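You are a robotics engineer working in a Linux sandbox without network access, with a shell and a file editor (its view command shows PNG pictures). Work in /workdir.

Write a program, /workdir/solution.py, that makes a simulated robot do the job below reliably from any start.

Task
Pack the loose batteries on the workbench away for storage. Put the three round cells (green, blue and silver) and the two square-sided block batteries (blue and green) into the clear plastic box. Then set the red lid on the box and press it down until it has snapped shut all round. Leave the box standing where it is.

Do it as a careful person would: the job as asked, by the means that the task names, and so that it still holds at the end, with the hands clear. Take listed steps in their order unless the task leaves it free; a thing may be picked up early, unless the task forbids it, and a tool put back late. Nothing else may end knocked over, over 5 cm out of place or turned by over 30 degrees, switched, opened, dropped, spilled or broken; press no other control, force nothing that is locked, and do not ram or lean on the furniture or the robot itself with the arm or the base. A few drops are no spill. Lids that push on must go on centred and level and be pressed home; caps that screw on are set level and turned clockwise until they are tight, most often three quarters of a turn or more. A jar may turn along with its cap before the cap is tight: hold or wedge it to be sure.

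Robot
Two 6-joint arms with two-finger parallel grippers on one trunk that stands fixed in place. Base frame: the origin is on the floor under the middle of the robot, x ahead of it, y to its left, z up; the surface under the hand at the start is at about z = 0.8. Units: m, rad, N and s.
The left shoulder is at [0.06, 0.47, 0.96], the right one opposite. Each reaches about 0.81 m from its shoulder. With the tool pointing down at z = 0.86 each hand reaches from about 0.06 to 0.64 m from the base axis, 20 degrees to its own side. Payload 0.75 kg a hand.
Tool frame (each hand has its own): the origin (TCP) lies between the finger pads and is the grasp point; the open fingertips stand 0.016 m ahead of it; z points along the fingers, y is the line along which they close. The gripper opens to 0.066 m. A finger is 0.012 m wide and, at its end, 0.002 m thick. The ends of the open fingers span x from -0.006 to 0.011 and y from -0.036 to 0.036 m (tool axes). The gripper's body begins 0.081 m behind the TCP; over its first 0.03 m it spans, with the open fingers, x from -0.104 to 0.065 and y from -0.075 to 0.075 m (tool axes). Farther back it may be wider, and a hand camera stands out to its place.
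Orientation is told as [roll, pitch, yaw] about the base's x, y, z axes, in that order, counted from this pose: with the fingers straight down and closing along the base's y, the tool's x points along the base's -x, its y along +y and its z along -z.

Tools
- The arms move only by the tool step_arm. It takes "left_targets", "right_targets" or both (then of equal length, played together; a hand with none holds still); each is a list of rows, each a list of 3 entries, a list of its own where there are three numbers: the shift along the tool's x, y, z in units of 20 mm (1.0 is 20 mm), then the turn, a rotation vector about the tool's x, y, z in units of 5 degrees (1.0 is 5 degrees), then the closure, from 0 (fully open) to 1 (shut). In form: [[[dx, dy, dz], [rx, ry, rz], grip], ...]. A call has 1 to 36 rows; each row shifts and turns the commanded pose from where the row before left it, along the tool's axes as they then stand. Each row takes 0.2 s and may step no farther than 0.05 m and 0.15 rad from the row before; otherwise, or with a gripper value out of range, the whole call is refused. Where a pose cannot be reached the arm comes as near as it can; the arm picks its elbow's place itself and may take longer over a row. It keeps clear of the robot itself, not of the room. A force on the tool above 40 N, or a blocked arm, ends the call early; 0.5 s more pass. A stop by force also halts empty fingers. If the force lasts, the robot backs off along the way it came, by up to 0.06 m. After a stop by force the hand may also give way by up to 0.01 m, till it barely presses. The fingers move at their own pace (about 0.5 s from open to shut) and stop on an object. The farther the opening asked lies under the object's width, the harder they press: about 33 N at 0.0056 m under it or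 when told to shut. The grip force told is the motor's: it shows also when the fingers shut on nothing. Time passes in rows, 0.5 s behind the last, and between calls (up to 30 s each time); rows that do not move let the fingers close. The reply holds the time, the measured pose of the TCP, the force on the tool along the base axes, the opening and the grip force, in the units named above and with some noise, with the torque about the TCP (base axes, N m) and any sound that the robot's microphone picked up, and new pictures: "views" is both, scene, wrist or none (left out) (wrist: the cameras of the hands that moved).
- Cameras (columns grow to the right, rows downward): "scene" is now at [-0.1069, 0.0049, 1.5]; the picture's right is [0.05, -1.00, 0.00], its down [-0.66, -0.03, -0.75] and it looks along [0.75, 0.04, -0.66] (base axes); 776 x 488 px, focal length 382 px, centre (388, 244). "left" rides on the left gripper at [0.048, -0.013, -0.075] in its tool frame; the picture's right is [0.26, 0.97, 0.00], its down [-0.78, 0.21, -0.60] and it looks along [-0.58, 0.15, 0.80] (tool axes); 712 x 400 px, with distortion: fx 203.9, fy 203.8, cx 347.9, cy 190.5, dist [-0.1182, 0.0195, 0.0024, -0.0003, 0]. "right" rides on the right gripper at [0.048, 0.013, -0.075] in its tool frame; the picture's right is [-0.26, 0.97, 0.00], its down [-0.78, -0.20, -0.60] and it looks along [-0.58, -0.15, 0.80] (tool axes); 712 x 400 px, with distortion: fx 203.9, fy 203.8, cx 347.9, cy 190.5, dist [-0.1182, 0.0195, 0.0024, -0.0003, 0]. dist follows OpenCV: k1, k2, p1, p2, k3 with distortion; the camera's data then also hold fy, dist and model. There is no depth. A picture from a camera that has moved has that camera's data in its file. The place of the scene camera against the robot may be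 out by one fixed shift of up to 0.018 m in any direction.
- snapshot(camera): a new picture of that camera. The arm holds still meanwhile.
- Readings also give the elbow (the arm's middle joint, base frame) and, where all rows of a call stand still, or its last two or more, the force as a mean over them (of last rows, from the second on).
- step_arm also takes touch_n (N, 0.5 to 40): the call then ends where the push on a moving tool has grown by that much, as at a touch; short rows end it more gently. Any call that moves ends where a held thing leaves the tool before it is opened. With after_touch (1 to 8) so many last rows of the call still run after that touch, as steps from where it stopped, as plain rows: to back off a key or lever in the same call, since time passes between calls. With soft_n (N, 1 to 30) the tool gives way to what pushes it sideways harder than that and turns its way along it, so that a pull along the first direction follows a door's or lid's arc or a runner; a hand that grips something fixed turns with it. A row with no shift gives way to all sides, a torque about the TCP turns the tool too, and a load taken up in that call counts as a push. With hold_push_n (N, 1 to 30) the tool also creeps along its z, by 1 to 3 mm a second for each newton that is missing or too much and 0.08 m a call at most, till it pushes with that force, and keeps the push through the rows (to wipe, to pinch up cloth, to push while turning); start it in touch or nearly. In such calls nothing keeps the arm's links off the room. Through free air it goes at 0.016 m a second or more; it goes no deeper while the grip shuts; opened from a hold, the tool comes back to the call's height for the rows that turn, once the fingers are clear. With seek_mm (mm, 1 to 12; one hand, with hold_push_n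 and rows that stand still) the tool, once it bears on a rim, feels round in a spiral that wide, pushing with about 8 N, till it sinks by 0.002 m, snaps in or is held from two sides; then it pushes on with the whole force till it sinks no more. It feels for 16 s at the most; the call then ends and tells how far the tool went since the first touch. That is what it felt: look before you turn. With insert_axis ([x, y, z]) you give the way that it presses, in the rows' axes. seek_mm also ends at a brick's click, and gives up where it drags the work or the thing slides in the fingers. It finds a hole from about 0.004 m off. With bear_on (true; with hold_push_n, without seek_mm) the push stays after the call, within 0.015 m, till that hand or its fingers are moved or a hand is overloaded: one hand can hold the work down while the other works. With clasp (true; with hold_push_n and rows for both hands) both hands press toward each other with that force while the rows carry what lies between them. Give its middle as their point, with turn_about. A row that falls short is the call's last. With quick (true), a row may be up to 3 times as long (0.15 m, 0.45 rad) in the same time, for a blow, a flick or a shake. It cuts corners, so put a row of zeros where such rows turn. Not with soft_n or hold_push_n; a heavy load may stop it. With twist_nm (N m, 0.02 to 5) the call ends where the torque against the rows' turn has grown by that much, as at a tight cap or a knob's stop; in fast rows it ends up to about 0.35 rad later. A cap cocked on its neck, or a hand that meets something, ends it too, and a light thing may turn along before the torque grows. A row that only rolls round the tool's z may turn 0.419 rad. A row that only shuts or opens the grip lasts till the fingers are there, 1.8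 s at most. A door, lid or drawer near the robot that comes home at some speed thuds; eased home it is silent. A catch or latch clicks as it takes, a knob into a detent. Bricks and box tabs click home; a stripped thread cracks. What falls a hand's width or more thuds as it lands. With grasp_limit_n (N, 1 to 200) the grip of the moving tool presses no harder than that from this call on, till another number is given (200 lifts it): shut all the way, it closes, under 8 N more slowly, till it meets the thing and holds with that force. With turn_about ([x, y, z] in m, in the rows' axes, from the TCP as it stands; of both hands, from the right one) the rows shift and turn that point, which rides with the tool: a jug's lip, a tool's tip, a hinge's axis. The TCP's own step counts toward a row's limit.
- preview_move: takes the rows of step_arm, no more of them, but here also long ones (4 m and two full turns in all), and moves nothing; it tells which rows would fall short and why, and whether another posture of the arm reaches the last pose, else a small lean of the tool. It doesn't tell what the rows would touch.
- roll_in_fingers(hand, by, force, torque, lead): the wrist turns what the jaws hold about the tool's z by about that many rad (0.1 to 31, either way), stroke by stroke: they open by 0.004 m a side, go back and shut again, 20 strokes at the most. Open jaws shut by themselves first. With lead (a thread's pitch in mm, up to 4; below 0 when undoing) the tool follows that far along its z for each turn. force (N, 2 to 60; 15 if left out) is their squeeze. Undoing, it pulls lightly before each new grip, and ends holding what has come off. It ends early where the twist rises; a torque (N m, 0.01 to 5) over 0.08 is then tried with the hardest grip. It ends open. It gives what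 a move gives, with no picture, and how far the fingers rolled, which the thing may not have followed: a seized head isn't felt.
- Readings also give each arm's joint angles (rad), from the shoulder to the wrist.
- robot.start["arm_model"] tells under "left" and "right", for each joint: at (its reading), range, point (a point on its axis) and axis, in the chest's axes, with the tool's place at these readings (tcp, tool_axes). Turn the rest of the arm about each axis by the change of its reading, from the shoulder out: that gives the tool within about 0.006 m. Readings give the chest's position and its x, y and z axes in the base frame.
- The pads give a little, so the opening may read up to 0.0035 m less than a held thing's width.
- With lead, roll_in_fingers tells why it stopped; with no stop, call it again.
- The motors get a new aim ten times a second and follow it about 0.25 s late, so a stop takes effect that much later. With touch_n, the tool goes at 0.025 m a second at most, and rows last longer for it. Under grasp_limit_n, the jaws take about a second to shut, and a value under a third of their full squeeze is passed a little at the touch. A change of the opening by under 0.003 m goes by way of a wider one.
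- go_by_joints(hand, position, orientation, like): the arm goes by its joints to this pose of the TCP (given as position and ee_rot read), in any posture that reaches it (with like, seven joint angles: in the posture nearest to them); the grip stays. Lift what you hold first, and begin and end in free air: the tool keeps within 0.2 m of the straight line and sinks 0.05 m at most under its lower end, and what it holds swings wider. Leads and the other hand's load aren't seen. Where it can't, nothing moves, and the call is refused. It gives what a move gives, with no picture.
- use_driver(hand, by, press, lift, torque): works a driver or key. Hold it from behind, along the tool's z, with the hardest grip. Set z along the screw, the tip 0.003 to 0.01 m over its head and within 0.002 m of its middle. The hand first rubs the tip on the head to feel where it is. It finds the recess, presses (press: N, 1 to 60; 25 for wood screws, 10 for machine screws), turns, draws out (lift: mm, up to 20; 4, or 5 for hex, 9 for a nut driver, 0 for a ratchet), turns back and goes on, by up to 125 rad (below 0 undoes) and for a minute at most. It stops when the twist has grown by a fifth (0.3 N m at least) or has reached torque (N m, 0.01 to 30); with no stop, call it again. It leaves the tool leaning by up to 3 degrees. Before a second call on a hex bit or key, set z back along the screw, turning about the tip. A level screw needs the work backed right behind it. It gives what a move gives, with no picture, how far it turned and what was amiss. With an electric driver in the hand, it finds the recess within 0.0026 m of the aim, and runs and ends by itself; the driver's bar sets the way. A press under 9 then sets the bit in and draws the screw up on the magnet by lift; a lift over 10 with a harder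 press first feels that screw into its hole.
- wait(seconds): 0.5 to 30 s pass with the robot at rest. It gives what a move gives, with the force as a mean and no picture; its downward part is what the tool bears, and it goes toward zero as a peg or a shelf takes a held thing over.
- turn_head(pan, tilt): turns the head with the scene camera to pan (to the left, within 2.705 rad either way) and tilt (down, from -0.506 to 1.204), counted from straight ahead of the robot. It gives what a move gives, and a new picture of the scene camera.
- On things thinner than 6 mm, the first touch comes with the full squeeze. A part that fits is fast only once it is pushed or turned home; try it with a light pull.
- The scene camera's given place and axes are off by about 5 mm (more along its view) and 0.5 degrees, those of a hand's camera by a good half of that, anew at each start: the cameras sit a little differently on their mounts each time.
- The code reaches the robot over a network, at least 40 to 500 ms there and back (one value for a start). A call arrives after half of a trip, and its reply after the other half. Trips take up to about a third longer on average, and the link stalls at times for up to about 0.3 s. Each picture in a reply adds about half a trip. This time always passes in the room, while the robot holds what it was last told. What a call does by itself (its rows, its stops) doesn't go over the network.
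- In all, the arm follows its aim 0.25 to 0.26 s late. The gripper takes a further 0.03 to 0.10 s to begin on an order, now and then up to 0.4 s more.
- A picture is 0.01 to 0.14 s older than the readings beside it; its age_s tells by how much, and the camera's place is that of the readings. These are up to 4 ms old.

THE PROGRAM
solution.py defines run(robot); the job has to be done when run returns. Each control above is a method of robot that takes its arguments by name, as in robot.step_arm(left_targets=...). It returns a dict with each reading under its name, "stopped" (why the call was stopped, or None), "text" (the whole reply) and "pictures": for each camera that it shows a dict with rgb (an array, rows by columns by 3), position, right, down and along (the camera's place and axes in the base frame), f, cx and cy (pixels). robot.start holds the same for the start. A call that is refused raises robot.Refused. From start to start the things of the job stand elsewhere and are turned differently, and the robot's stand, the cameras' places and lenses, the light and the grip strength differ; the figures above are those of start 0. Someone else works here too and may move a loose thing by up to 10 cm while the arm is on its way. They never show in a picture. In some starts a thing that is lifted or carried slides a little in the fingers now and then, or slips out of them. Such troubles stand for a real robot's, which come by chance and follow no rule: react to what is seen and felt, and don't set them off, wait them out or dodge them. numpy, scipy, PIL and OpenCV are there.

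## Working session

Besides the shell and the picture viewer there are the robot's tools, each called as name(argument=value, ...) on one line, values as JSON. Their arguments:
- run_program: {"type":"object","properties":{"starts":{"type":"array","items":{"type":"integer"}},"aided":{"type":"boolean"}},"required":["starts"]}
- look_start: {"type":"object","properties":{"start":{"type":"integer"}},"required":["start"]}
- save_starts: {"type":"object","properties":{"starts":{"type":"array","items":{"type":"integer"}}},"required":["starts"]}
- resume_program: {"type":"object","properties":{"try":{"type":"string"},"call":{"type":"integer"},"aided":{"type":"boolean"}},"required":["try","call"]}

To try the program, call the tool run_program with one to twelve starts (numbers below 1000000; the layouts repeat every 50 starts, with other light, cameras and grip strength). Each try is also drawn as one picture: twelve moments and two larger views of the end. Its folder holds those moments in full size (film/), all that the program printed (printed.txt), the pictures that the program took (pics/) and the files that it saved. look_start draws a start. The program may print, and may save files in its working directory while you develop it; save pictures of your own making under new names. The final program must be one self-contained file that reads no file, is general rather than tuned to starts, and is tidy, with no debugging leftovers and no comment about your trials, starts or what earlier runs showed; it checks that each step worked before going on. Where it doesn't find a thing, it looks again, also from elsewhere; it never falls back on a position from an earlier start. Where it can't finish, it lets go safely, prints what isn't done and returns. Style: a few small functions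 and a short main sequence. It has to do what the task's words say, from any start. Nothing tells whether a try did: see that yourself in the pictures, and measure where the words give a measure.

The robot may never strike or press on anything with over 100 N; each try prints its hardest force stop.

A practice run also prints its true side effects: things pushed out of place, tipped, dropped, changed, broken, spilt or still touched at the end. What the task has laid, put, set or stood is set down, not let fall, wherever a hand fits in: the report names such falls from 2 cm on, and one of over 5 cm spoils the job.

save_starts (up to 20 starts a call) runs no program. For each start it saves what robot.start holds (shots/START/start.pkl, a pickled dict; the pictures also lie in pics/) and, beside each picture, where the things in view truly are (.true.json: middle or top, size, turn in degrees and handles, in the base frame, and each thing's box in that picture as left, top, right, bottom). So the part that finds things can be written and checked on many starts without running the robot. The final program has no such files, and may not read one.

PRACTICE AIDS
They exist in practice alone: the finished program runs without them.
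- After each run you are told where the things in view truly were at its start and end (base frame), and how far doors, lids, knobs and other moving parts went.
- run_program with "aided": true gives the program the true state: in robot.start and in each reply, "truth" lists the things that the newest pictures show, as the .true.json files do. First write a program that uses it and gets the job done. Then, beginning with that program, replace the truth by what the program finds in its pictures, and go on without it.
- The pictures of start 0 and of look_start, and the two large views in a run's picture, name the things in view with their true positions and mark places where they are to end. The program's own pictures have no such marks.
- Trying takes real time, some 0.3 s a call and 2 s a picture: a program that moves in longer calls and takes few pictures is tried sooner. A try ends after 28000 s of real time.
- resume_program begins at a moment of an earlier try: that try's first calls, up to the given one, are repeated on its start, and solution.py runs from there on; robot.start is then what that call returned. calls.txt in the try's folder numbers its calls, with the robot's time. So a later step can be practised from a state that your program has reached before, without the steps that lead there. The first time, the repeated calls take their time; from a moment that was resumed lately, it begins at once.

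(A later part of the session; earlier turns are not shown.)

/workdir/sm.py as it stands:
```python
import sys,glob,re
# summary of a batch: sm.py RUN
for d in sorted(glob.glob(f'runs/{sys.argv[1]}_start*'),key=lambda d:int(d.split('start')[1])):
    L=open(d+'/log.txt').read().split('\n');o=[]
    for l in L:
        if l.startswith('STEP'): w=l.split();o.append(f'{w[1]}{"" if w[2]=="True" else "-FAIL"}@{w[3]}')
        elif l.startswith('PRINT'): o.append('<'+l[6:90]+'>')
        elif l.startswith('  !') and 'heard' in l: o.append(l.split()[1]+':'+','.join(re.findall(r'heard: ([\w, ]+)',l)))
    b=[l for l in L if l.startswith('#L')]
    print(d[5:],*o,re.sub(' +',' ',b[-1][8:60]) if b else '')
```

run_program(starts=[150,151,152,153,204,156,157,158,164,167,169,213], aided=true)

```text
start 150: the program ran to its end; ended at 1022 s after 426 calls; force stops 0; side effects: none; picture: runs/049_start150/film.png
truly, at the start (base frame, m): green rechargeable cell middle [0.5, 0.1, 0.807], turned 0.0 degrees; clear spares box middle [0.382, -0.017, 0.83], turned -171.0 degrees; blue rechargeable cell middle [0.44, 0.1, 0.807], turned 0.0 degrees; silver rechargeable cell middle [0.38, 0.1, 0.807], turned 0.0 degrees; block battery middle [0.545, 0.098, 0.824], turned -146.0 degrees; block battery middle [0.363, -0.104, 0.824], turned 168.0 degrees; lid middle [0.41, -0.24, 0.85], turned -90.0 degrees; steel parts dish middle [0.41, -0.24, 0.821], turned -90.0 degrees; soldering iron cord middle [0.628, -0.045, 0.808]; brass wool tip cleaner middle [0.66, -0.215, 0.814], turned -90.0 degrees; circuit board with a cold joint middle [0.65, -0.33, 0.806], turned -84.0 degrees
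truly, at the end (base frame, m): clear spares box middle [0.382, -0.017, 0.83], turned -172.0 degrees; blue rechargeable cell middle [0.408, -0.009, 0.811], turned 10.0 degrees; silver rechargeable cell middle [0.434, -0.009, 0.811], turned 8.0 degrees; purple spare board middle [0.595, -0.505, 0.804], turned -113.0 degrees; steel parts dish middle [0.41, -0.24, 0.821], turned -90.0 degrees; black spare board middle [0.595, 0.405, 0.804], turned -116.0 degrees; pliers middle [0.681, -0.572, 0.807], turned 2.0 degrees; circuit board with a cold joint middle [0.65, -0.33, 0.806], turned -84.0 degrees
truly, parts that move: parts scale tare button slides from 0 (shut) to 2 (open) mm: -0 at the start, -0 to -0 on the way, -0 at the end; heat dial turns from -125 (shut) to 125 (open) degrees: -125 at the start, -125 to -125 on the way, -125 at the end; soldering station switch turns from -10 (shut) to 10 (open) degrees: -10 at the start, -10 to -10 on the way, -10 at the end
cover: x

start 151: the program ran to its end; ended at 982 s after 434 calls; force stops 0; side effects: spares box/cap is still touched; picture: runs/049_start151/film.png
truly, at the start (base frame, m): green rechargeable cell middle [0.4, 0.2, 0.807], turned 0.0 degrees; clear spares box middle [0.291, 0.062, 0.83], turned 54.0 degrees; blue rechargeable cell middle [0.34, 0.2, 0.807], turned 0.0 degrees; silver rechargeable cell middle [0.28, 0.2, 0.807], turned 0.0 degrees; block battery middle [0.449, 0.159, 0.824], turned 173.0 degrees; block battery middle [0.413, -0.002, 0.824], turned -159.0 degrees; lid middle [0.31, -0.14, 0.85], turned -90.0 degrees; steel parts dish middle [0.31, -0.14, 0.821], turned -90.0 degrees; touch stylus middle [0.581, 0.331, 0.804], turned 104.0 degrees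; marker pen middle [0.56, 0.43, 0.809], turned -20.0 degrees; red spare board middle [0.5, 0.195, 0.804], turned -79.0 degrees; black spare board middle [0.495, 0.505, 0.804], turned -116.0 degrees; cross screwdriver middle [0.64, 0.255, 0.815], turned -6.0 degrees; large nut middle [0.488, -0.09, 0.803], turned -90.0 degrees; stub aerial middle [0.647, 0.433, 0.804], turned 14.0 degrees; large washer middle [0.503, -0.125, 0.801], turned -10.0 degrees
truly, at the end (base frame, m): green rechargeable cell middle [0.285, 0.051, 0.811], turned 44.0 degrees; clear spares box middle [0.287, 0.056, 0.83], turned 54.0 degrees; blue rechargeable cell middle [0.263, 0.026, 0.811], turned 52.0 degrees; silver rechargeable cell middle [0.255, 0.014, 0.811], turned 52.0 degrees; block battery middle [0.308, 0.096, 0.828], turned 55.0 degrees; block battery middle [0.314, 0.071, 0.828], turned -153.0 degrees; black spare board middle [0.495, 0.505, 0.804], turned -116.0 degrees; purple spare board middle [0.495, -0.405, 0.804], turned -113.0 degrees; marker pen middle [0.56, 0.43, 0.809], turned -20.0 degrees; pliers middle [0.581, -0.471, 0.807], turned 2.0 degrees; parts scale middle [0.61, -0.57, 0.809], turned -90.0 degrees; touch stylus middle [0.581, 0.331, 0.804], turned 104.0 degrees; stub aerial middle [0.647, 0.433, 0.804], turned 14.0 degrees; flux pen middle [0.604, -0.313, 0.807], turned -97.0 degrees; usb extender middle [0.681, 0.451, 0.804], turned -17.0 degrees; red spare board middle [0.5, 0.195, 0.804], turned -79.0 degrees
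truly, parts that move: heat dial turns from -125 (shut) to 125 (open) degrees: -125 at the start, -125 to -125 on the way, -125 at the end; soldering station switch turns from -10 (shut) to 10 (open) degrees: -10 at the start, -10 to -10 on the way, -10 at the end; parts scale tare button slides from 0 (shut) to 2 (open) mm: -0 at the start, -0 to -0 on the way, -0 at the end
pack: the green cell slipped out of the fingers
cover: x
cover: the fingers missed the red lid
cover: the fingers missed the red lid
cover: the fingers missed the red lid
cover: the fingers missed the red lid
Not done: the lid is not on the box.

start 152: the program ran to its end; ended at 4458 s after 1809 calls; force stops 0; side effects: none; picture: runs/049_start152/film.png
truly, at the start (base frame, m): green rechargeable cell middle [0.5, 0.15, 0.807], turned 0.0 degrees; clear spares box middle [0.391, 0.015, 0.83], turned -68.0 degrees; blue rechargeable cell middle [0.44, 0.15, 0.807], turned 0.0 degrees; silver rechargeable cell middle [0.38, 0.15, 0.807], turned 0.0 degrees; block battery middle [0.503, 0.096, 0.824], turned -17.0 degrees; block battery middle [0.522, -0.025, 0.824], turned -8.0 degrees; lid middle [0.41, -0.19, 0.85], turned -90.0 degrees; steel parts dish middle [0.41, -0.19, 0.821], turned -90.0 degrees; red spare board middle [0.6, 0.145, 0.804], turned -79.0 degrees; soldering iron cord middle [0.628, 0.005, 0.808]; touch stylus middle [0.681, 0.281, 0.804], turned 104.0 degrees
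truly, at the end (base frame, m): green rechargeable cell middle [0.395, -0.004, 0.811], turned 113.0 degrees; clear spares box middle [0.392, 0.011, 0.83], turned -68.0 degrees; blue rechargeable cell middle [0.408, -0.021, 0.811], turned 114.0 degrees; silver rechargeable cell middle [0.411, -0.039, 0.811], turned -74.0 degrees; block battery middle [0.375, 0.051, 0.828], turned -69.0 degrees; block battery middle [0.509, -0.015, 0.824], turned 0.0 degrees; purple spare board middle [0.595, -0.455, 0.804], turned -113.0 degrees; black spare board middle [0.595, 0.455, 0.804], turned -116.0 degrees; lid middle [0.41, -0.19, 0.85], turned -90.0 degrees; pliers middle [0.681, -0.522, 0.807], turned 2.0 degrees; steel parts dish middle [0.41, -0.19, 0.821], turned -90.0 degrees; marker pen middle [0.66, 0.38, 0.809], turned -20.0 degrees
truly, parts that move: parts scale tare button slides from 0 (shut) to 2 (open) mm: -0 at the start, -0 to -0 on the way, -0 at the end; heat dial turns from -125 (shut) to 125 (open) degrees: -125 at the start, -125 to -125 on the way, -125 at the end; soldering station switch turns from -10 (shut) to 10 (open) degrees: -10 at the start, -10 to -10 on the way, -10 at the end; fan rotor turns from 0 (shut) to 360 (open) degrees: -0 at the start, -0 to -0 on the way, -0 at the end
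pack: no way to set the green block down in the box
pack: no way to set the green block down in the box
pack: no way to set the green block down in the box
pack: no way to set the green block down in the box
pack: no way to set the green block down in the box
pack: no way to set the green block down in the box
pack: no way to set the green block down in the box
pack: no way to set the green block down in the box
pack: no way to set the green block down in the box
pack: no way to set the green block down in the box
pack: no way to set the green block down in the box
pack: no way to set the green block down in the box
pack: no way to set the green block down in the box
pack: no way to set the green block down in the box
Not done: the batteries are not all in the box, and the lid is not on.

start 153: the program ran to its end; ended at 874 s after 335 calls; force stops 0; side effects: none; picture: runs/049_start153/film.png
truly, at the start (base frame, m): green rechargeable cell middle [0.4, 0.2, 0.807], turned 0.0 degrees; clear spares box middle [0.28, 0.025, 0.83], turned 4.0 degrees; blue rechargeable cell middle [0.34, 0.2, 0.807], turned 0.0 degrees; silver rechargeable cell middle [0.28, 0.2, 0.807], turned 0.0 degrees; block battery middle [0.37, 0.131, 0.824], turned -96.0 degrees; block battery middle [0.419, 0.018, 0.824], turned -156.0 degrees; lid middle [0.31, -0.14, 0.85], turned -90.0 degrees; steel parts dish middle [0.31, -0.14, 0.821], turned -90.0 degrees; red spare board middle [0.5, 0.195, 0.804], turned -79.0 degrees; soldering iron cord middle [0.528, 0.055, 0.808]; brass wool tip cleaner middle [0.56, -0.115, 0.814], turned -90.0 degrees; circuit board with a cold joint middle [0.55, -0.23, 0.806], turned -84.0 degrees; touch stylus middle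 [0.581, 0.331, 0.804], turned 104.0 degrees; soldering iron middle [0.65, -0.035, 0.838], turned 90.0 degrees; soldering station switch middle [0.634, 0.138, 0.827], turned to -10.0 degrees (shut -10.0, open 10.0); heat dial middle [0.63, 0.1, 0.83], turned to -125.0 degrees (shut -125.0, open 125.0)
truly, at the end (base frame, m): green rechargeable cell middle [0.295, 0.025, 0.811], turned 175.0 degrees; clear spares box middle [0.28, 0.025, 0.83], turned 4.0 degrees; blue rechargeable cell middle [0.319, 0.026, 0.811], turned -4.0 degrees; silver rechargeable cell middle [0.333, 0.026, 0.811], turned -4.0 degrees; block battery middle [0.243, 0.036, 0.828], turned -176.0 degrees; block battery middle [0.261, 0.011, 0.828], turned -146.0 degrees; parts scale tare button middle [0.524, -0.625, 0.819], slid to -0.0 (shut 0.0, open 0.002); purple spare board middle [0.495, -0.405, 0.804], turned -113.0 degrees; pliers middle [0.581, -0.471, 0.807], turned 2.0 degrees; parts scale middle [0.61, -0.57, 0.809], turned -90.0 degrees; flux pen middle [0.604, -0.313, 0.807], turned -97.0 degrees; circuit board with a cold joint middle [0.55, -0.23, 0.806], turned -84.0 degrees
truly, parts that move: soldering station switch turns from -10 (shut) to 10 (open) degrees: -10 at the start, -10 to -10 on the way, -10 at the end; heat dial turns from -125 (shut) to 125 (open) degrees: -125 at the start, -125 to -125 on the way, -125 at the end; parts scale tare button slides from 0 (shut) to 2 (open) mm: -0 at the start, -0 to -0 on the way, -0 at the end
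cover: x
cover: no way to take the lid to the box
cover: the left arm cannot go straight there
cover: the left arm cannot go straight there
cover: the left arm cannot go straight there
Not done: the lid is not on the box.

start 204: the program ran to its end; ended at 2817 s after 1169 calls; force stops 0; side effects: spares box tipped; cell blue on the floor; spares box on the floor; spares box was pushed out of place; picture: runs/049_start204/film.png
truly, at the start (base frame, m): green rechargeable cell middle [0.5, 0.2, 0.807], turned 0.0 degrees; clear spares box middle [0.411, 0.044, 0.83], turned 154.0 degrees; blue rechargeable cell middle [0.44, 0.2, 0.807], turned 0.0 degrees; silver rechargeable cell middle [0.38, 0.2, 0.807], turned 0.0 degrees; block battery middle [0.561, 0.082, 0.824], turned -128.0 degrees; block battery middle [0.554, -0.061, 0.824], turned -131.0 degrees; lid middle [0.41, -0.14, 0.85], turned -90.0 degrees; steel parts dish middle [0.41, -0.14, 0.821], turned -90.0 degrees; soldering iron cord middle [0.628, 0.055, 0.808]; red spare board middle [0.6, 0.195, 0.804], turned -79.0 degrees; brass wool tip cleaner middle [0.66, -0.115, 0.814], turned -90.0 degrees
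truly, at the end (base frame, m): block battery middle [0.565, -0.04, 0.824], turned -132.0 degrees; black spare board middle [0.595, 0.505, 0.804], turned -116.0 degrees; purple spare board middle [0.595, -0.405, 0.804], turned -113.0 degrees; parts scale tare button middle [0.624, -0.625, 0.819], slid to -0.0 (shut 0.0, open 0.002); pliers middle [0.681, -0.472, 0.807], turned 2.0 degrees; marker pen middle [0.66, 0.43, 0.809], turned -20.0 degrees; lid middle [0.41, -0.14, 0.85], turned -90.0 degrees
truly, parts that move: parts scale tare button slides from 0 (shut) to 2 (open) mm: -0 at the start, -0 to -0 on the way, -0 at the end; heat dial turns from -125 (shut) to 125 (open) degrees: -125 at the start, -125 to -125 on the way, -125 at the end; soldering station switch turns from -10 (shut) to 10 (open) degrees: -10 at the start, -10 to -10 on the way, -10 at the end; fan rotor turns from 0 (shut) to 360 (open) degrees: -0 at the start, -0 to -0 on the way, -0 at the end
pack: the clear box is nowhere to be seen
pack: the clear box is nowhere to be seen
pack: the clear box is nowhere to be seen
pack: the clear box is nowhere to be seen
pack: the clear box is nowhere to be seen
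pack: the clear box is nowhere to be seen
pack: the clear box is nowhere to be seen
pack: the clear box is nowhere to be seen
pack: the clear box is nowhere to be seen
pack: the clear box is nowhere to be seen
pack: the clear box is nowhere to be seen
pack: the clear box is nowhere to be seen
pack: the clear box is nowhere to be seen
pack: the clear box is nowhere to be seen
Not done: the batteries are not all in the box, and the lid is not on.

start 156: the program ran to its end; ended at 1041 s after 484 calls; force stops 0; side effects: none; picture: runs/049_start156/film.png
truly, at the start (base frame, m): green rechargeable cell middle [0.5, 0.15, 0.807], turned 0.0 degrees; clear spares box middle [0.37, 0.012, 0.83], turned -81.0 degrees; blue rechargeable cell middle [0.44, 0.15, 0.807], turned 0.0 degrees; silver rechargeable cell middle [0.38, 0.15, 0.807], turned 0.0 degrees; block battery middle [0.453, 0.0, 0.824], turned -102.0 degrees; block battery middle [0.557, -0.126, 0.824], turned -27.0 degrees; lid middle [0.41, -0.19, 0.85], turned -90.0 degrees; steel parts dish middle [0.41, -0.19, 0.821], turned -90.0 degrees; red spare board middle [0.6, 0.145, 0.804], turned -79.0 degrees; soldering iron cord middle [0.628, 0.005, 0.808]
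truly, at the end (base frame, m): green rechargeable cell middle [0.38, 0.009, 0.811], turned -70.0 degrees; clear spares box middle [0.375, 0.015, 0.83], turned -80.0 degrees; blue rechargeable cell middle [0.381, -0.016, 0.811], turned 105.0 degrees; silver rechargeable cell middle [0.383, -0.037, 0.811], turned -81.0 degrees; block battery middle [0.386, 0.056, 0.828], turned 8.0 degrees; block battery middle [0.351, 0.045, 0.817], turned 164.0 degrees; purple spare board middle [0.595, -0.455, 0.804], turned -113.0 degrees; steel parts dish middle [0.41, -0.19, 0.821], turned -90.0 degrees; pliers middle [0.681, -0.521, 0.807], turned 2.0 degrees; lid middle [0.405, -0.135, 0.855], turned -78.0 degrees
truly, parts that move: parts scale tare button slides from 0 (shut) to 2 (open) mm: -0 at the start, -0 to -0 on the way, -0 at the end; heat dial turns from -125 (shut) to 125 (open) degrees: -125 at the start, -125 to -125 on the way, -125 at the end; soldering station switch turns from -10 (shut) to 10 (open) degrees: -10 at the start, -10 to -10 on the way, -10 at the end; fan rotor turns from 0 (shut) to 360 (open) degrees: -0 at the start, -0 to -0 on the way, -0 at the end
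pack: the green block slipped out of the fingers
cover: x
cover: the fingers missed the red lid
cover: the fingers missed the red lid
cover: the fingers missed the red lid
cover: the fingers missed the red lid
Not done: the lid is not on the box.

start 157: the program ran to its end; ended at 1003 s after 498 calls; force stops 0; side effects: none; picture: runs/049_start157/film.png
truly, at the start (base frame, m): green rechargeable cell middle [0.45, 0.1, 0.807], turned 0.0 degrees; clear spares box middle [0.326, -0.036, 0.83], turned 117.0 degrees; blue rechargeable cell middle [0.39, 0.1, 0.807], turned 0.0 degrees; silver rechargeable cell middle [0.33, 0.1, 0.807], turned 0.0 degrees; block battery middle [0.467, 0.006, 0.824], turned 14.0 degrees; block battery middle [0.434, -0.065, 0.824], turned -11.0 degrees; lid middle [0.36, -0.24, 0.85], turned -90.0 degrees; steel parts dish middle [0.36, -0.24, 0.821], turned -90.0 degrees; soldering iron cord middle [0.578, -0.045, 0.808]; brass wool tip cleaner middle [0.61, -0.215, 0.814], turned -90.0 degrees; red spare board middle [0.55, 0.095, 0.804], turned -79.0 degrees; soldering iron middle [0.7, -0.135, 0.838], turned 90.0 degrees; circuit board with a cold joint middle [0.6, -0.33, 0.806], turned -84.0 degrees; heat dial middle [0.68, 0.0, 0.83], turned to -125.0 degrees (shut -125.0, open 125.0); solder reel middle [0.695, -0.215, 0.813], turned -77.0 degrees; soldering station switch middle [0.684, 0.038, 0.827], turned to -10.0 degrees (shut -10.0, open 10.0)
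truly, at the end (base frame, m): clear spares box middle [0.332, -0.035, 0.83], turned 118.0 degrees; purple spare board middle [0.545, -0.505, 0.804], turned -113.0 degrees; black spare board middle [0.545, 0.405, 0.804], turned -116.0 degrees; steel parts dish middle [0.36, -0.24, 0.821], turned -90.0 degrees; pliers middle [0.631, -0.571, 0.807], turned 2.0 degrees; parts scale tare button middle [0.574, -0.725, 0.819], slid to -0.0 (shut 0.0, open 0.002); circuit board with a cold joint middle [0.6, -0.33, 0.806], turned -84.0 degrees; marker pen middle [0.61, 0.33, 0.809], turned -20.0 degrees; wing nut middle [0.558, -0.265, 0.807], turned -50.0 degrees; flux pen middle [0.654, -0.413, 0.807], turned -97.0 degrees; parts scale middle [0.66, -0.67, 0.809], turned -90.0 degrees
truly, parts that move: heat dial turns from -125 (shut) to 125 (open) degrees: -125 at the start, -125 to -125 on the way, -125 at the end; soldering station switch turns from -10 (shut) to 10 (open) degrees: -10 at the start, -10 to -10 on the way, -10 at the end; parts scale tare button slides from 0 (shut) to 2 (open) mm: -0 at the start, -0 to -0 on the way, -0 at the end
pack: the fingers missed the blue cell
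pack: the green block slipped out of the fingers
cover: x

start 158: the program ran to its end; ended at 1390 s after 638 calls; force stops 0; side effects: none; picture: runs/049_start158/film.png
truly, at the start (base frame, m): green rechargeable cell middle [0.5, 0.1, 0.807], turned 0.0 degrees; clear spares box middle [0.39, -0.05, 0.83], turned -90.0 degrees; blue rechargeable cell middle [0.44, 0.1, 0.807], turned 0.0 degrees; silver rechargeable cell middle [0.38, 0.1, 0.807], turned 0.0 degrees; block battery middle [0.49, -0.032, 0.824], turned 47.0 degrees; block battery middle [0.527, -0.235, 0.824], turned -71.0 degrees; lid middle [0.41, -0.24, 0.85], turned -90.0 degrees; steel parts dish middle [0.41, -0.24, 0.821], turned -90.0 degrees; red spare board middle [0.6, 0.095, 0.804], turned -79.0 degrees; brass wool tip cleaner middle [0.66, -0.215, 0.814], turned -90.0 degrees; circuit board with a cold joint middle [0.65, -0.33, 0.806], turned -84.0 degrees; soldering iron cord middle [0.628, -0.045, 0.808]; purple spare board middle [0.595, -0.505, 0.804], turned -113.0 degrees; soldering iron middle [0.75, -0.135, 0.838], turned 90.0 degrees; touch stylus middle [0.681, 0.231, 0.804], turned 104.0 degrees; solder reel middle [0.745, -0.215, 0.813], turned -78.0 degrees
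truly, at the end (base frame, m): clear spares box middle [0.379, -0.014, 0.83], turned -90.0 degrees; purple spare board middle [0.595, -0.505, 0.804], turned -113.0 degrees; steel parts dish middle [0.41, -0.24, 0.821], turned -90.0 degrees; black spare board middle [0.595, 0.405, 0.804], turned -116.0 degrees; pliers middle [0.681, -0.572, 0.807], turned 2.0 degrees; circuit board with a cold joint middle [0.65, -0.33, 0.806], turned -84.0 degrees
truly, parts that move: parts scale tare button slides from 0 (shut) to 2 (open) mm: -0 at the start, -0 to -0 on the way, -0 at the end; heat dial turns from -125 (shut) to 125 (open) degrees: -125 at the start, -125 to -125 on the way, -125 at the end; soldering station switch turns from -10 (shut) to 10 (open) degrees: -10 at the start, -10 to -10 on the way, -10 at the end
pack: the green cell slipped out of the fingers
cover: x
cover: the red lid slipped out of the fingers

start 164: the program ran to its end; ended at 882 s after 388 calls; force stops 0; side effects: none; picture: runs/049_start164/film.png
truly, at the start (base frame, m): green rechargeable cell middle [0.45, 0.2, 0.807], turned 0.0 degrees; clear spares box middle [0.343, 0.093, 0.83], turned 171.0 degrees; blue rechargeable cell middle [0.39, 0.2, 0.807], turned 0.0 degrees; silver rechargeable cell middle [0.33, 0.2, 0.807], turned 0.0 degrees; block battery middle [0.514, 0.069, 0.824], turned 172.0 degrees; block battery middle [0.467, 0.108, 0.824], turned -146.0 degrees; lid middle [0.36, -0.14, 0.85], turned -90.0 degrees; steel parts dish middle [0.36, -0.14, 0.821], turned -90.0 degrees; soldering iron cord middle [0.578, 0.055, 0.808]; brass wool tip cleaner middle [0.61, -0.115, 0.814], turned -90.0 degrees; red spare board middle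 [0.55, 0.195, 0.804], turned -79.0 degrees; circuit board with a cold joint middle [0.6, -0.23, 0.806], turned -84.0 degrees; soldering iron middle [0.7, -0.035, 0.838], turned 90.0 degrees
truly, at the end (base frame, m): clear spares box middle [0.356, 0.079, 0.83], turned 172.0 degrees; black spare board middle [0.545, 0.505, 0.804], turned -116.0 degrees; purple spare board middle [0.545, -0.405, 0.804], turned -113.0 degrees; marker pen middle [0.61, 0.43, 0.809], turned -20.0 degrees; pliers middle [0.631, -0.472, 0.807], turned 2.0 degrees; parts scale middle [0.66, -0.57, 0.809], turned -90.0 degrees; touch stylus middle [0.631, 0.331, 0.804], turned 104.0 degrees; stub aerial middle [0.697, 0.433, 0.804], turned 14.0 degrees
truly, parts that move: parts scale tare button slides from 0 (shut) to 2 (open) mm: -0 at the start, -0 to -0 on the way, -0 at the end; heat dial turns from -125 (shut) to 125 (open) degrees: -125 at the start, -125 to -125 on the way, -125 at the end; soldering station switch turns from -10 (shut) to 10 (open) degrees: -10 at the start, -10 to -10 on the way, -10 at the end; fume fan switch turns from -10 (shut) to 10 (open) degrees: -10 at the start, -10 to -10 on the way, -10 at the end; fan rotor turns from 0 (shut) to 360 (open) degrees: -0 at the start, -0 to -0 on the way, -0 at the end
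cover: x

start 167: the program ran to its end; ended at 947 s after 445 calls; force stops 0; side effects: none; picture: runs/049_start167/film.png
truly, at the start (base frame, m): green rechargeable cell middle [0.5, 0.1, 0.807], turned 0.0 degrees; clear spares box middle [0.386, -0.037, 0.83], turned 147.0 degrees; blue rechargeable cell middle [0.44, 0.1, 0.807], turned 0.0 degrees; silver rechargeable cell middle [0.38, 0.1, 0.807], turned 0.0 degrees; block battery middle [0.549, -0.026, 0.824], turned -44.0 degrees; block battery middle [0.51, -0.159, 0.824], turned 100.0 degrees; lid middle [0.41, -0.24, 0.85], turned -90.0 degrees; steel parts dish middle [0.41, -0.24, 0.821], turned -90.0 degrees; red spare board middle [0.6, 0.095, 0.804], turned -79.0 degrees; soldering iron cord middle [0.628, -0.045, 0.808]; touch stylus middle [0.681, 0.231, 0.804], turned 104.0 degrees
truly, at the end (base frame, m): green rechargeable cell middle [0.382, -0.026, 0.811], turned -23.0 degrees; clear spares box middle [0.38, -0.027, 0.83], turned 147.0 degrees; blue rechargeable cell middle [0.414, -0.043, 0.811], turned 158.0 degrees; silver rechargeable cell middle [0.427, -0.052, 0.811], turned 160.0 degrees; block battery middle [0.352, 0.009, 0.828], turned -3.0 degrees; purple spare board middle [0.595, -0.505, 0.804], turned -113.0 degrees; steel parts dish middle [0.41, -0.24, 0.821], turned -90.0 degrees; black spare board middle [0.595, 0.405, 0.804], turned -116.0 degrees; pliers middle [0.681, -0.571, 0.807], turned 2.0 degrees
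truly, parts that move: parts scale tare button slides from 0 (shut) to 2 (open) mm: -0 at the start, -0 to -0 on the way, -0 at the end; heat dial turns from -125 (shut) to 125 (open) degrees: -125 at the start, -125 to -125 on the way, -125 at the end; soldering station switch turns from -10 (shut) to 10 (open) degrees: -10 at the start, -10 to -10 on the way, -10 at the end; charger spring contact slides from 0 (shut) to 4 (open) mm: -0 at the start, -0 to -0 on the way, -0 at the end
cover: x
cover: the red lid slipped out of the fingers

start 169: the program ran to its end; ended at 1184 s after 527 calls; force stops 0; side effects: none; picture: runs/049_start169/film.png
truly, at the start (base frame, m): green rechargeable cell middle [0.5, 0.15, 0.807], turned 0.0 degrees; clear spares box middle [0.385, -0.002, 0.83], turned 35.0 degrees; blue rechargeable cell middle [0.44, 0.15, 0.807], turned 0.0 degrees; silver rechargeable cell middle [0.38, 0.15, 0.807], turned 0.0 degrees; block battery middle [0.549, 0.163, 0.824], turned -166.0 degrees; block battery middle [0.536, -0.005, 0.824], turned 169.0 degrees; lid middle [0.41, -0.19, 0.85], turned -90.0 degrees; steel parts dish middle [0.41, -0.19, 0.821], turned -90.0 degrees; red spare board middle [0.6, 0.145, 0.804], turned -79.0 degrees; soldering iron cord middle [0.628, 0.005, 0.808]; touch stylus middle [0.681, 0.281, 0.804], turned 104.0 degrees
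truly, at the end (base frame, m): green rechargeable cell middle [0.383, -0.003, 0.811], turned -136.0 degrees; clear spares box middle [0.391, 0.004, 0.83], turned 33.0 degrees; blue rechargeable cell middle [0.357, -0.015, 0.811], turned 40.0 degrees; silver rechargeable cell middle [0.348, -0.027, 0.811], turned 40.0 degrees; black spare board middle [0.595, 0.455, 0.804], turned -116.0 degrees; purple spare board middle [0.595, -0.455, 0.804], turned -113.0 degrees; parts scale tare button middle [0.624, -0.675, 0.819], slid to -0.0 (shut 0.0, open 0.002); steel parts dish middle [0.41, -0.19, 0.821], turned -89.0 degrees; pliers middle [0.681, -0.522, 0.807], turned 2.0 degrees; marker pen middle [0.66, 0.38, 0.809], turned -20.0 degrees
truly, parts that move: parts scale tare button slides from 0 (shut) to 2 (open) mm: -0 at the start, -0 to -0 on the way, -0 at the end; heat dial turns from -125 (shut) to 125 (open) degrees: -125 at the start, -125 to -125 on the way, -125 at the end; soldering station switch turns from -10 (shut) to 10 (open) degrees: -10 at the start, -10 to -10 on the way, -10 at the end; fume fan switch turns from -10 (shut) to 10 (open) degrees: -10 at the start, -10 to -10 on the way, -10 at the end; fan rotor turns from 0 (shut) to 360 (open) degrees: -0 at the start, -0 to -0 on the way, -0 at the end
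cover: x
cover: stopped in row 4 (right hand): the held thing left the tool; the commanded pose is now the measured one
cover: the fingers missed the red lid

start 213: the program ran to its end; ended at 796 s after 378 calls; force stops 0; side effects: none; picture: runs/049_start213/film.png
truly, at the start (base frame, m): green rechargeable cell middle [0.45, 0.1, 0.807], turned 0.0 degrees; clear spares box middle [0.327, -0.036, 0.83], turned 109.0 degrees; blue rechargeable cell middle [0.39, 0.1, 0.807], turned 0.0 degrees; silver rechargeable cell middle [0.33, 0.1, 0.807], turned 0.0 degrees; block battery middle [0.51, 0.066, 0.824], turned 113.0 degrees; block battery middle [0.494, -0.23, 0.824], turned 77.0 degrees; lid middle [0.36, -0.24, 0.85], turned -90.0 degrees; steel parts dish middle [0.36, -0.24, 0.821], turned -90.0 degrees; red spare board middle [0.55, 0.095, 0.804], turned -79.0 degrees; soldering iron cord middle [0.578, -0.045, 0.808]; brass wool tip cleaner middle [0.61, -0.215, 0.814], turned -90.0 degrees; touch stylus middle [0.631, 0.231, 0.804], turned 104.0 degrees; circuit board with a cold joint middle [0.6, -0.33, 0.806], turned -84.0 degrees; cross screwdriver middle [0.69, 0.155, 0.815], turned -6.0 degrees; marker pen middle [0.61, 0.33, 0.809], turned -20.0 degrees; soldering iron middle [0.7, -0.135, 0.838], turned 90.0 degrees
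truly, at the end (base frame, m): green rechargeable cell middle [0.333, -0.058, 0.811], turned 107.0 degrees; clear spares box middle [0.329, -0.05, 0.83], turned 107.0 degrees; blue rechargeable cell middle [0.341, -0.083, 0.811], turned 105.0 degrees; silver rechargeable cell middle [0.342, -0.102, 0.811], turned -84.0 degrees; block battery middle [0.322, -0.01, 0.828], turned -162.0 degrees; block battery middle [0.326, -0.036, 0.828], turned 17.0 degrees; purple spare board middle [0.545, -0.505, 0.804], turned -113.0 degrees; steel parts dish middle [0.36, -0.24, 0.821], turned -90.0 degrees; lid middle [0.351, -0.197, 0.852], turned -86.0 degrees; pliers middle [0.631, -0.571, 0.807], turned 2.0 degrees; circuit board with a cold joint middle [0.6, -0.33, 0.806], turned -84.0 degrees; wing nut middle [0.558, -0.265, 0.807], turned -50.0 degrees; flux pen middle [0.654, -0.413, 0.807], turned -97.0 degrees; parts scale middle [0.66, -0.67, 0.809], turned -90.0 degrees
truly, parts that move: parts scale tare button slides from 0 (shut) to 2 (open) mm: -0 at the start, -0 to -0 on the way, -0 at the end; heat dial turns from -125 (shut) to 125 (open) degrees: -125 at the start, -125 to -125 on the way, -125 at the end; soldering station switch turns from -10 (shut) to 10 (open) degrees: -10 at the start, -10 to -10 on the way, -10 at the end
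cover: x
cover: the fingers missed the red lid
cover: the fingers missed the red lid
cover: the fingers missed the red lid
cover: the fingers missed the red lid
Not done: the lid is not on the box.
```

```bash
cd /workdir && python3 sm.py 049 && ls runs | tail -20 && wc -l src/*.py sol.py
```

```text
049_start150 survey@59 pack@195 <249 DROP 0 [0.424, -0.246, 0.85] 0> <249 cover: x> <252 PLAN a44 r b1 c0.1 dish> <309 PLAN a44 r b-1 c1.9 seat> cover@394 398:snap press@426 rest@426 [ 0. 0. 29.] dyaw 1.0 tilt 0 [0.851, 0.868] lid [0.
049_start151 survey@60 <124 pack: the green cell slipped out of the fingers> pack@223 <273 DROP 4 [0.235, -0.142, 0.848] 174> <273 cover: x> <277 PLAN a36 r b1 c0.1 cross> <295 cover: the fingers missed the red lid> <319 PLAN a28 r b1 c0.7 dish> <343 cover: the fingers missed the red lid> <366 PLAN a28 r b1 c1.5 dish> <386 cover: the fingers missed the red lid> <409 PLAN a36 r b1 c1.2 dish> <429 cover: the fingers missed the red lid> cover-FAIL@429 <429 Not done: the lid is not on the box.> rest@434 [-190.5 -45.7 17. ] dyaw 66.0 tilt 175 [0.832, 0.
049_start152 survey@59 <253 pack: no way to set the green block down in the box> <368 pack: no way to set the green block down in the box> <486 pack: no way to set the green block down in the box> <601 pack: no way to set the green block down in the box> <720 pack: no way to set the green block down in the box> <841 pack: no way to set the green block down in the box> <961 pack: no way to set the green block down in the box> <1085 pack: no way to set the green block down in the box> <1202 pack: no way to set the green block down in the box> <1319 pack: no way to set the green block down in the box> <1438 pack: no way to set the green block down in the box> <1558 pack: no way to set the green block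 down in the box> <1681 pack: no way to set the green block down in the box> <1798 pack: no way to set the green block down in the box> pack-FAIL@1798 <1798 Not done: the batteries are not all in the box, and the lid is not on.> rest@1809 [193.1 -58.6 20. ] dyaw -22.0 tilt 0 [0.842, 0.859]
049_start153 survey@60 pack@194 <244 DROP 8 [0.293, -0.071, 0.856] 16> <244 cover: x> <248 cover: no way to take the lid to the box> <268 PLAN a12 l b-1 c13.0 cross> <274 cover: the left arm cannot go straight there> <297 PLAN a12 l b-1 c12.8 cross> <303 cover: the left arm cannot go straight there> <326 PLAN a12 l b-1 c12.7 cross> <332 cover: the left arm cannot go straight there> cover-FAIL@332 <332 Not done: the lid is not on the box.> rest@335 [ 6.3 -96.7 26. ] dyaw -77.0 tilt 16 [0.824, 0.889
049_start156 survey@59 228:thud <228 pack: the green block slipped out of the fingers> pack@270 <316 DROP 8 [0.384, -0.087, 0.861] 9> <316 cover: x> <320 PLAN a28 l b1 c27.8 seat> <348 cover: the fingers missed the red lid> <372 PLAN a20 l b-1 c24.4 seat> <403 cover: the fingers missed the red lid> <418 PLAN a28 l b1 c8.8 seat> <441 cover: the fingers missed the red lid> <456 PLAN a36 l b-1 c4.2 seat> <478 cover: the fingers missed the red lid> cover-FAIL@478 <478 Not done: the lid is not on the box.> rest@484 [152.9 3.5 25. ] dyaw 2.0 tilt 16 [0.821, 0.89] l
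049_start157 survey@60 <96 pack: the fingers missed the blue cell> <163 pack: the green block slipped out of the fingers> pack@263 <319 DROP -2 [0.331, -0.406, 0.813] 4> <319 cover: x> <329 PLAN a44 r b1 c0.3 dish> <388 PLAN a20 r b1 c3.3 seat> cover@465 468:snap press@498 rest@498 [ 0. 0. 29.] dyaw 0.0 tilt 0 [0.851, 0.868] lid [0.
049_start158 survey@57 <124 pack: the green cell slipped out of the fingers> pack@231 <285 DROP 15 [0.402, -0.054, 0.871] 15> <285 cover: x> <445 PLAN a52 l b1 c2.0 seat> <498 cover: the red lid slipped out of the fingers> <525 PLAN a28 l b1 c1.0 seat> cover@605 608:snap press@638 rest@638 [ 0. 0. 29.] dyaw 0.0 tilt 0 [0.851, 0.868] lid [0.
049_start164 survey@59 pack@195 <251 DROP 6 [0.339, -0.066, 0.845] 18> <251 cover: x> <255 PLAN a60 r b-1 c1.9 seat> 337:snap cover@357 press@388 rest@388 [-1. -0.1 31. ] dyaw 0.0 tilt 0 [0.852, 0.869] lid 
049_start167 survey@58 pack@192 <244 DROP -3 [0.429, -0.408, 0.818] 0> <244 cover: x> <273 PLAN a44 r b1 c0.4 dish> <310 cover: the red lid slipped out of the fingers> <328 PLAN a28 l b-1 c2.1 seat> cover@415 418:snap press@445 rest@445 [ 0. 0. 29.] dyaw 0.0 tilt 0 [0.851, 0.868] lid [0.
049_start169 survey@59 pack@202 <254 DROP 10 [0.384, -0.065, 0.867] 6> <254 cover: x> <258 PLAN a12 r b-1 c5.5 dish> <274 cover: stopped in row 4 (right hand): the held thing left the tool; the commande> <301 PLAN a12 r b-1 c3.4 dish> <324 cover: the fingers missed the red lid> <379 PLAN a28 l b-1 c1.5 seat> cover@492 497:snap press@527 rest@527 [ 0. 0. 29.] dyaw 0.0 tilt 0 [0.851, 0.868] lid [0.
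049_start204 survey@59 183:thud, thud, thud, thud <214 pack: the clear box is nowhere to be seen> <285 pack: the clear box is nowhere to be seen> <353 pack: the clear box is nowhere to be seen> <423 pack: the clear box is nowhere to be seen> <494 pack: the clear box is nowhere to be seen> <567 pack: the clear box is nowhere to be seen> <639 pack: the clear box is nowhere to be seen> <712 pack: the clear box is nowhere to be seen> <786 pack: the clear box is nowhere to be seen> <860 pack: the clear box is nowhere to be seen> <934 pack: the clear box is nowhere to be seen> <1010 pack: the clear box is nowhere to be seen> <1084 pack: the clear box is nowhere to be seen> <1156 pack: the clear box is nowhere to be seen> pack-FAIL@1156 <1156 Not done: the batteries are not all in the box, and the lid is not on.> rest@1169 [ 81.6 -246.3 791. ] dyaw 78.0 tilt 0 [0.842, 0.85
049_start213 survey@59 pack@200 <240 DROP 5 [0.348, -0.178, 0.853] 13> <240 cover: x> <243 PLAN a28 l b1 c5.6 seat> <263 cover: the fingers missed the red lid> <278 PLAN a28 l b-1 c5.9 seat> <298 cover: the fingers missed the red lid> <313 PLAN a20 l b1 c6.4 seat> <338 cover: the fingers missed the red lid> <352 PLAN a28 l b-1 c6.8 seat> <373 cover: the fingers missed the red lid> cover-FAIL@373 <373 Not done: the lid is not on the box.> rest@378 [-147. 21.9 22. ] dyaw -13.0 tilt 13 [0.824, 0.
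048_start106
048_start107
048_start110
048_start114
048_start117
048_start119
048_start154
048_start163
049_start150
049_start151
049_start152
049_start153
049_start156
049_start157
049_start158
049_start164
049_start167
049_start169
049_start204
049_start213
   129 src/1_base.py
   219 src/2_arm.py
   143 src/3_things.py
   255 src/4_sight.py
    61 src/5_rig.py
   102 src/6_find.py
   166 src/7_pack.py
   249 src/8_lid.py
    33 src/9_run.py
  1357 sol.py
  2714 total
```

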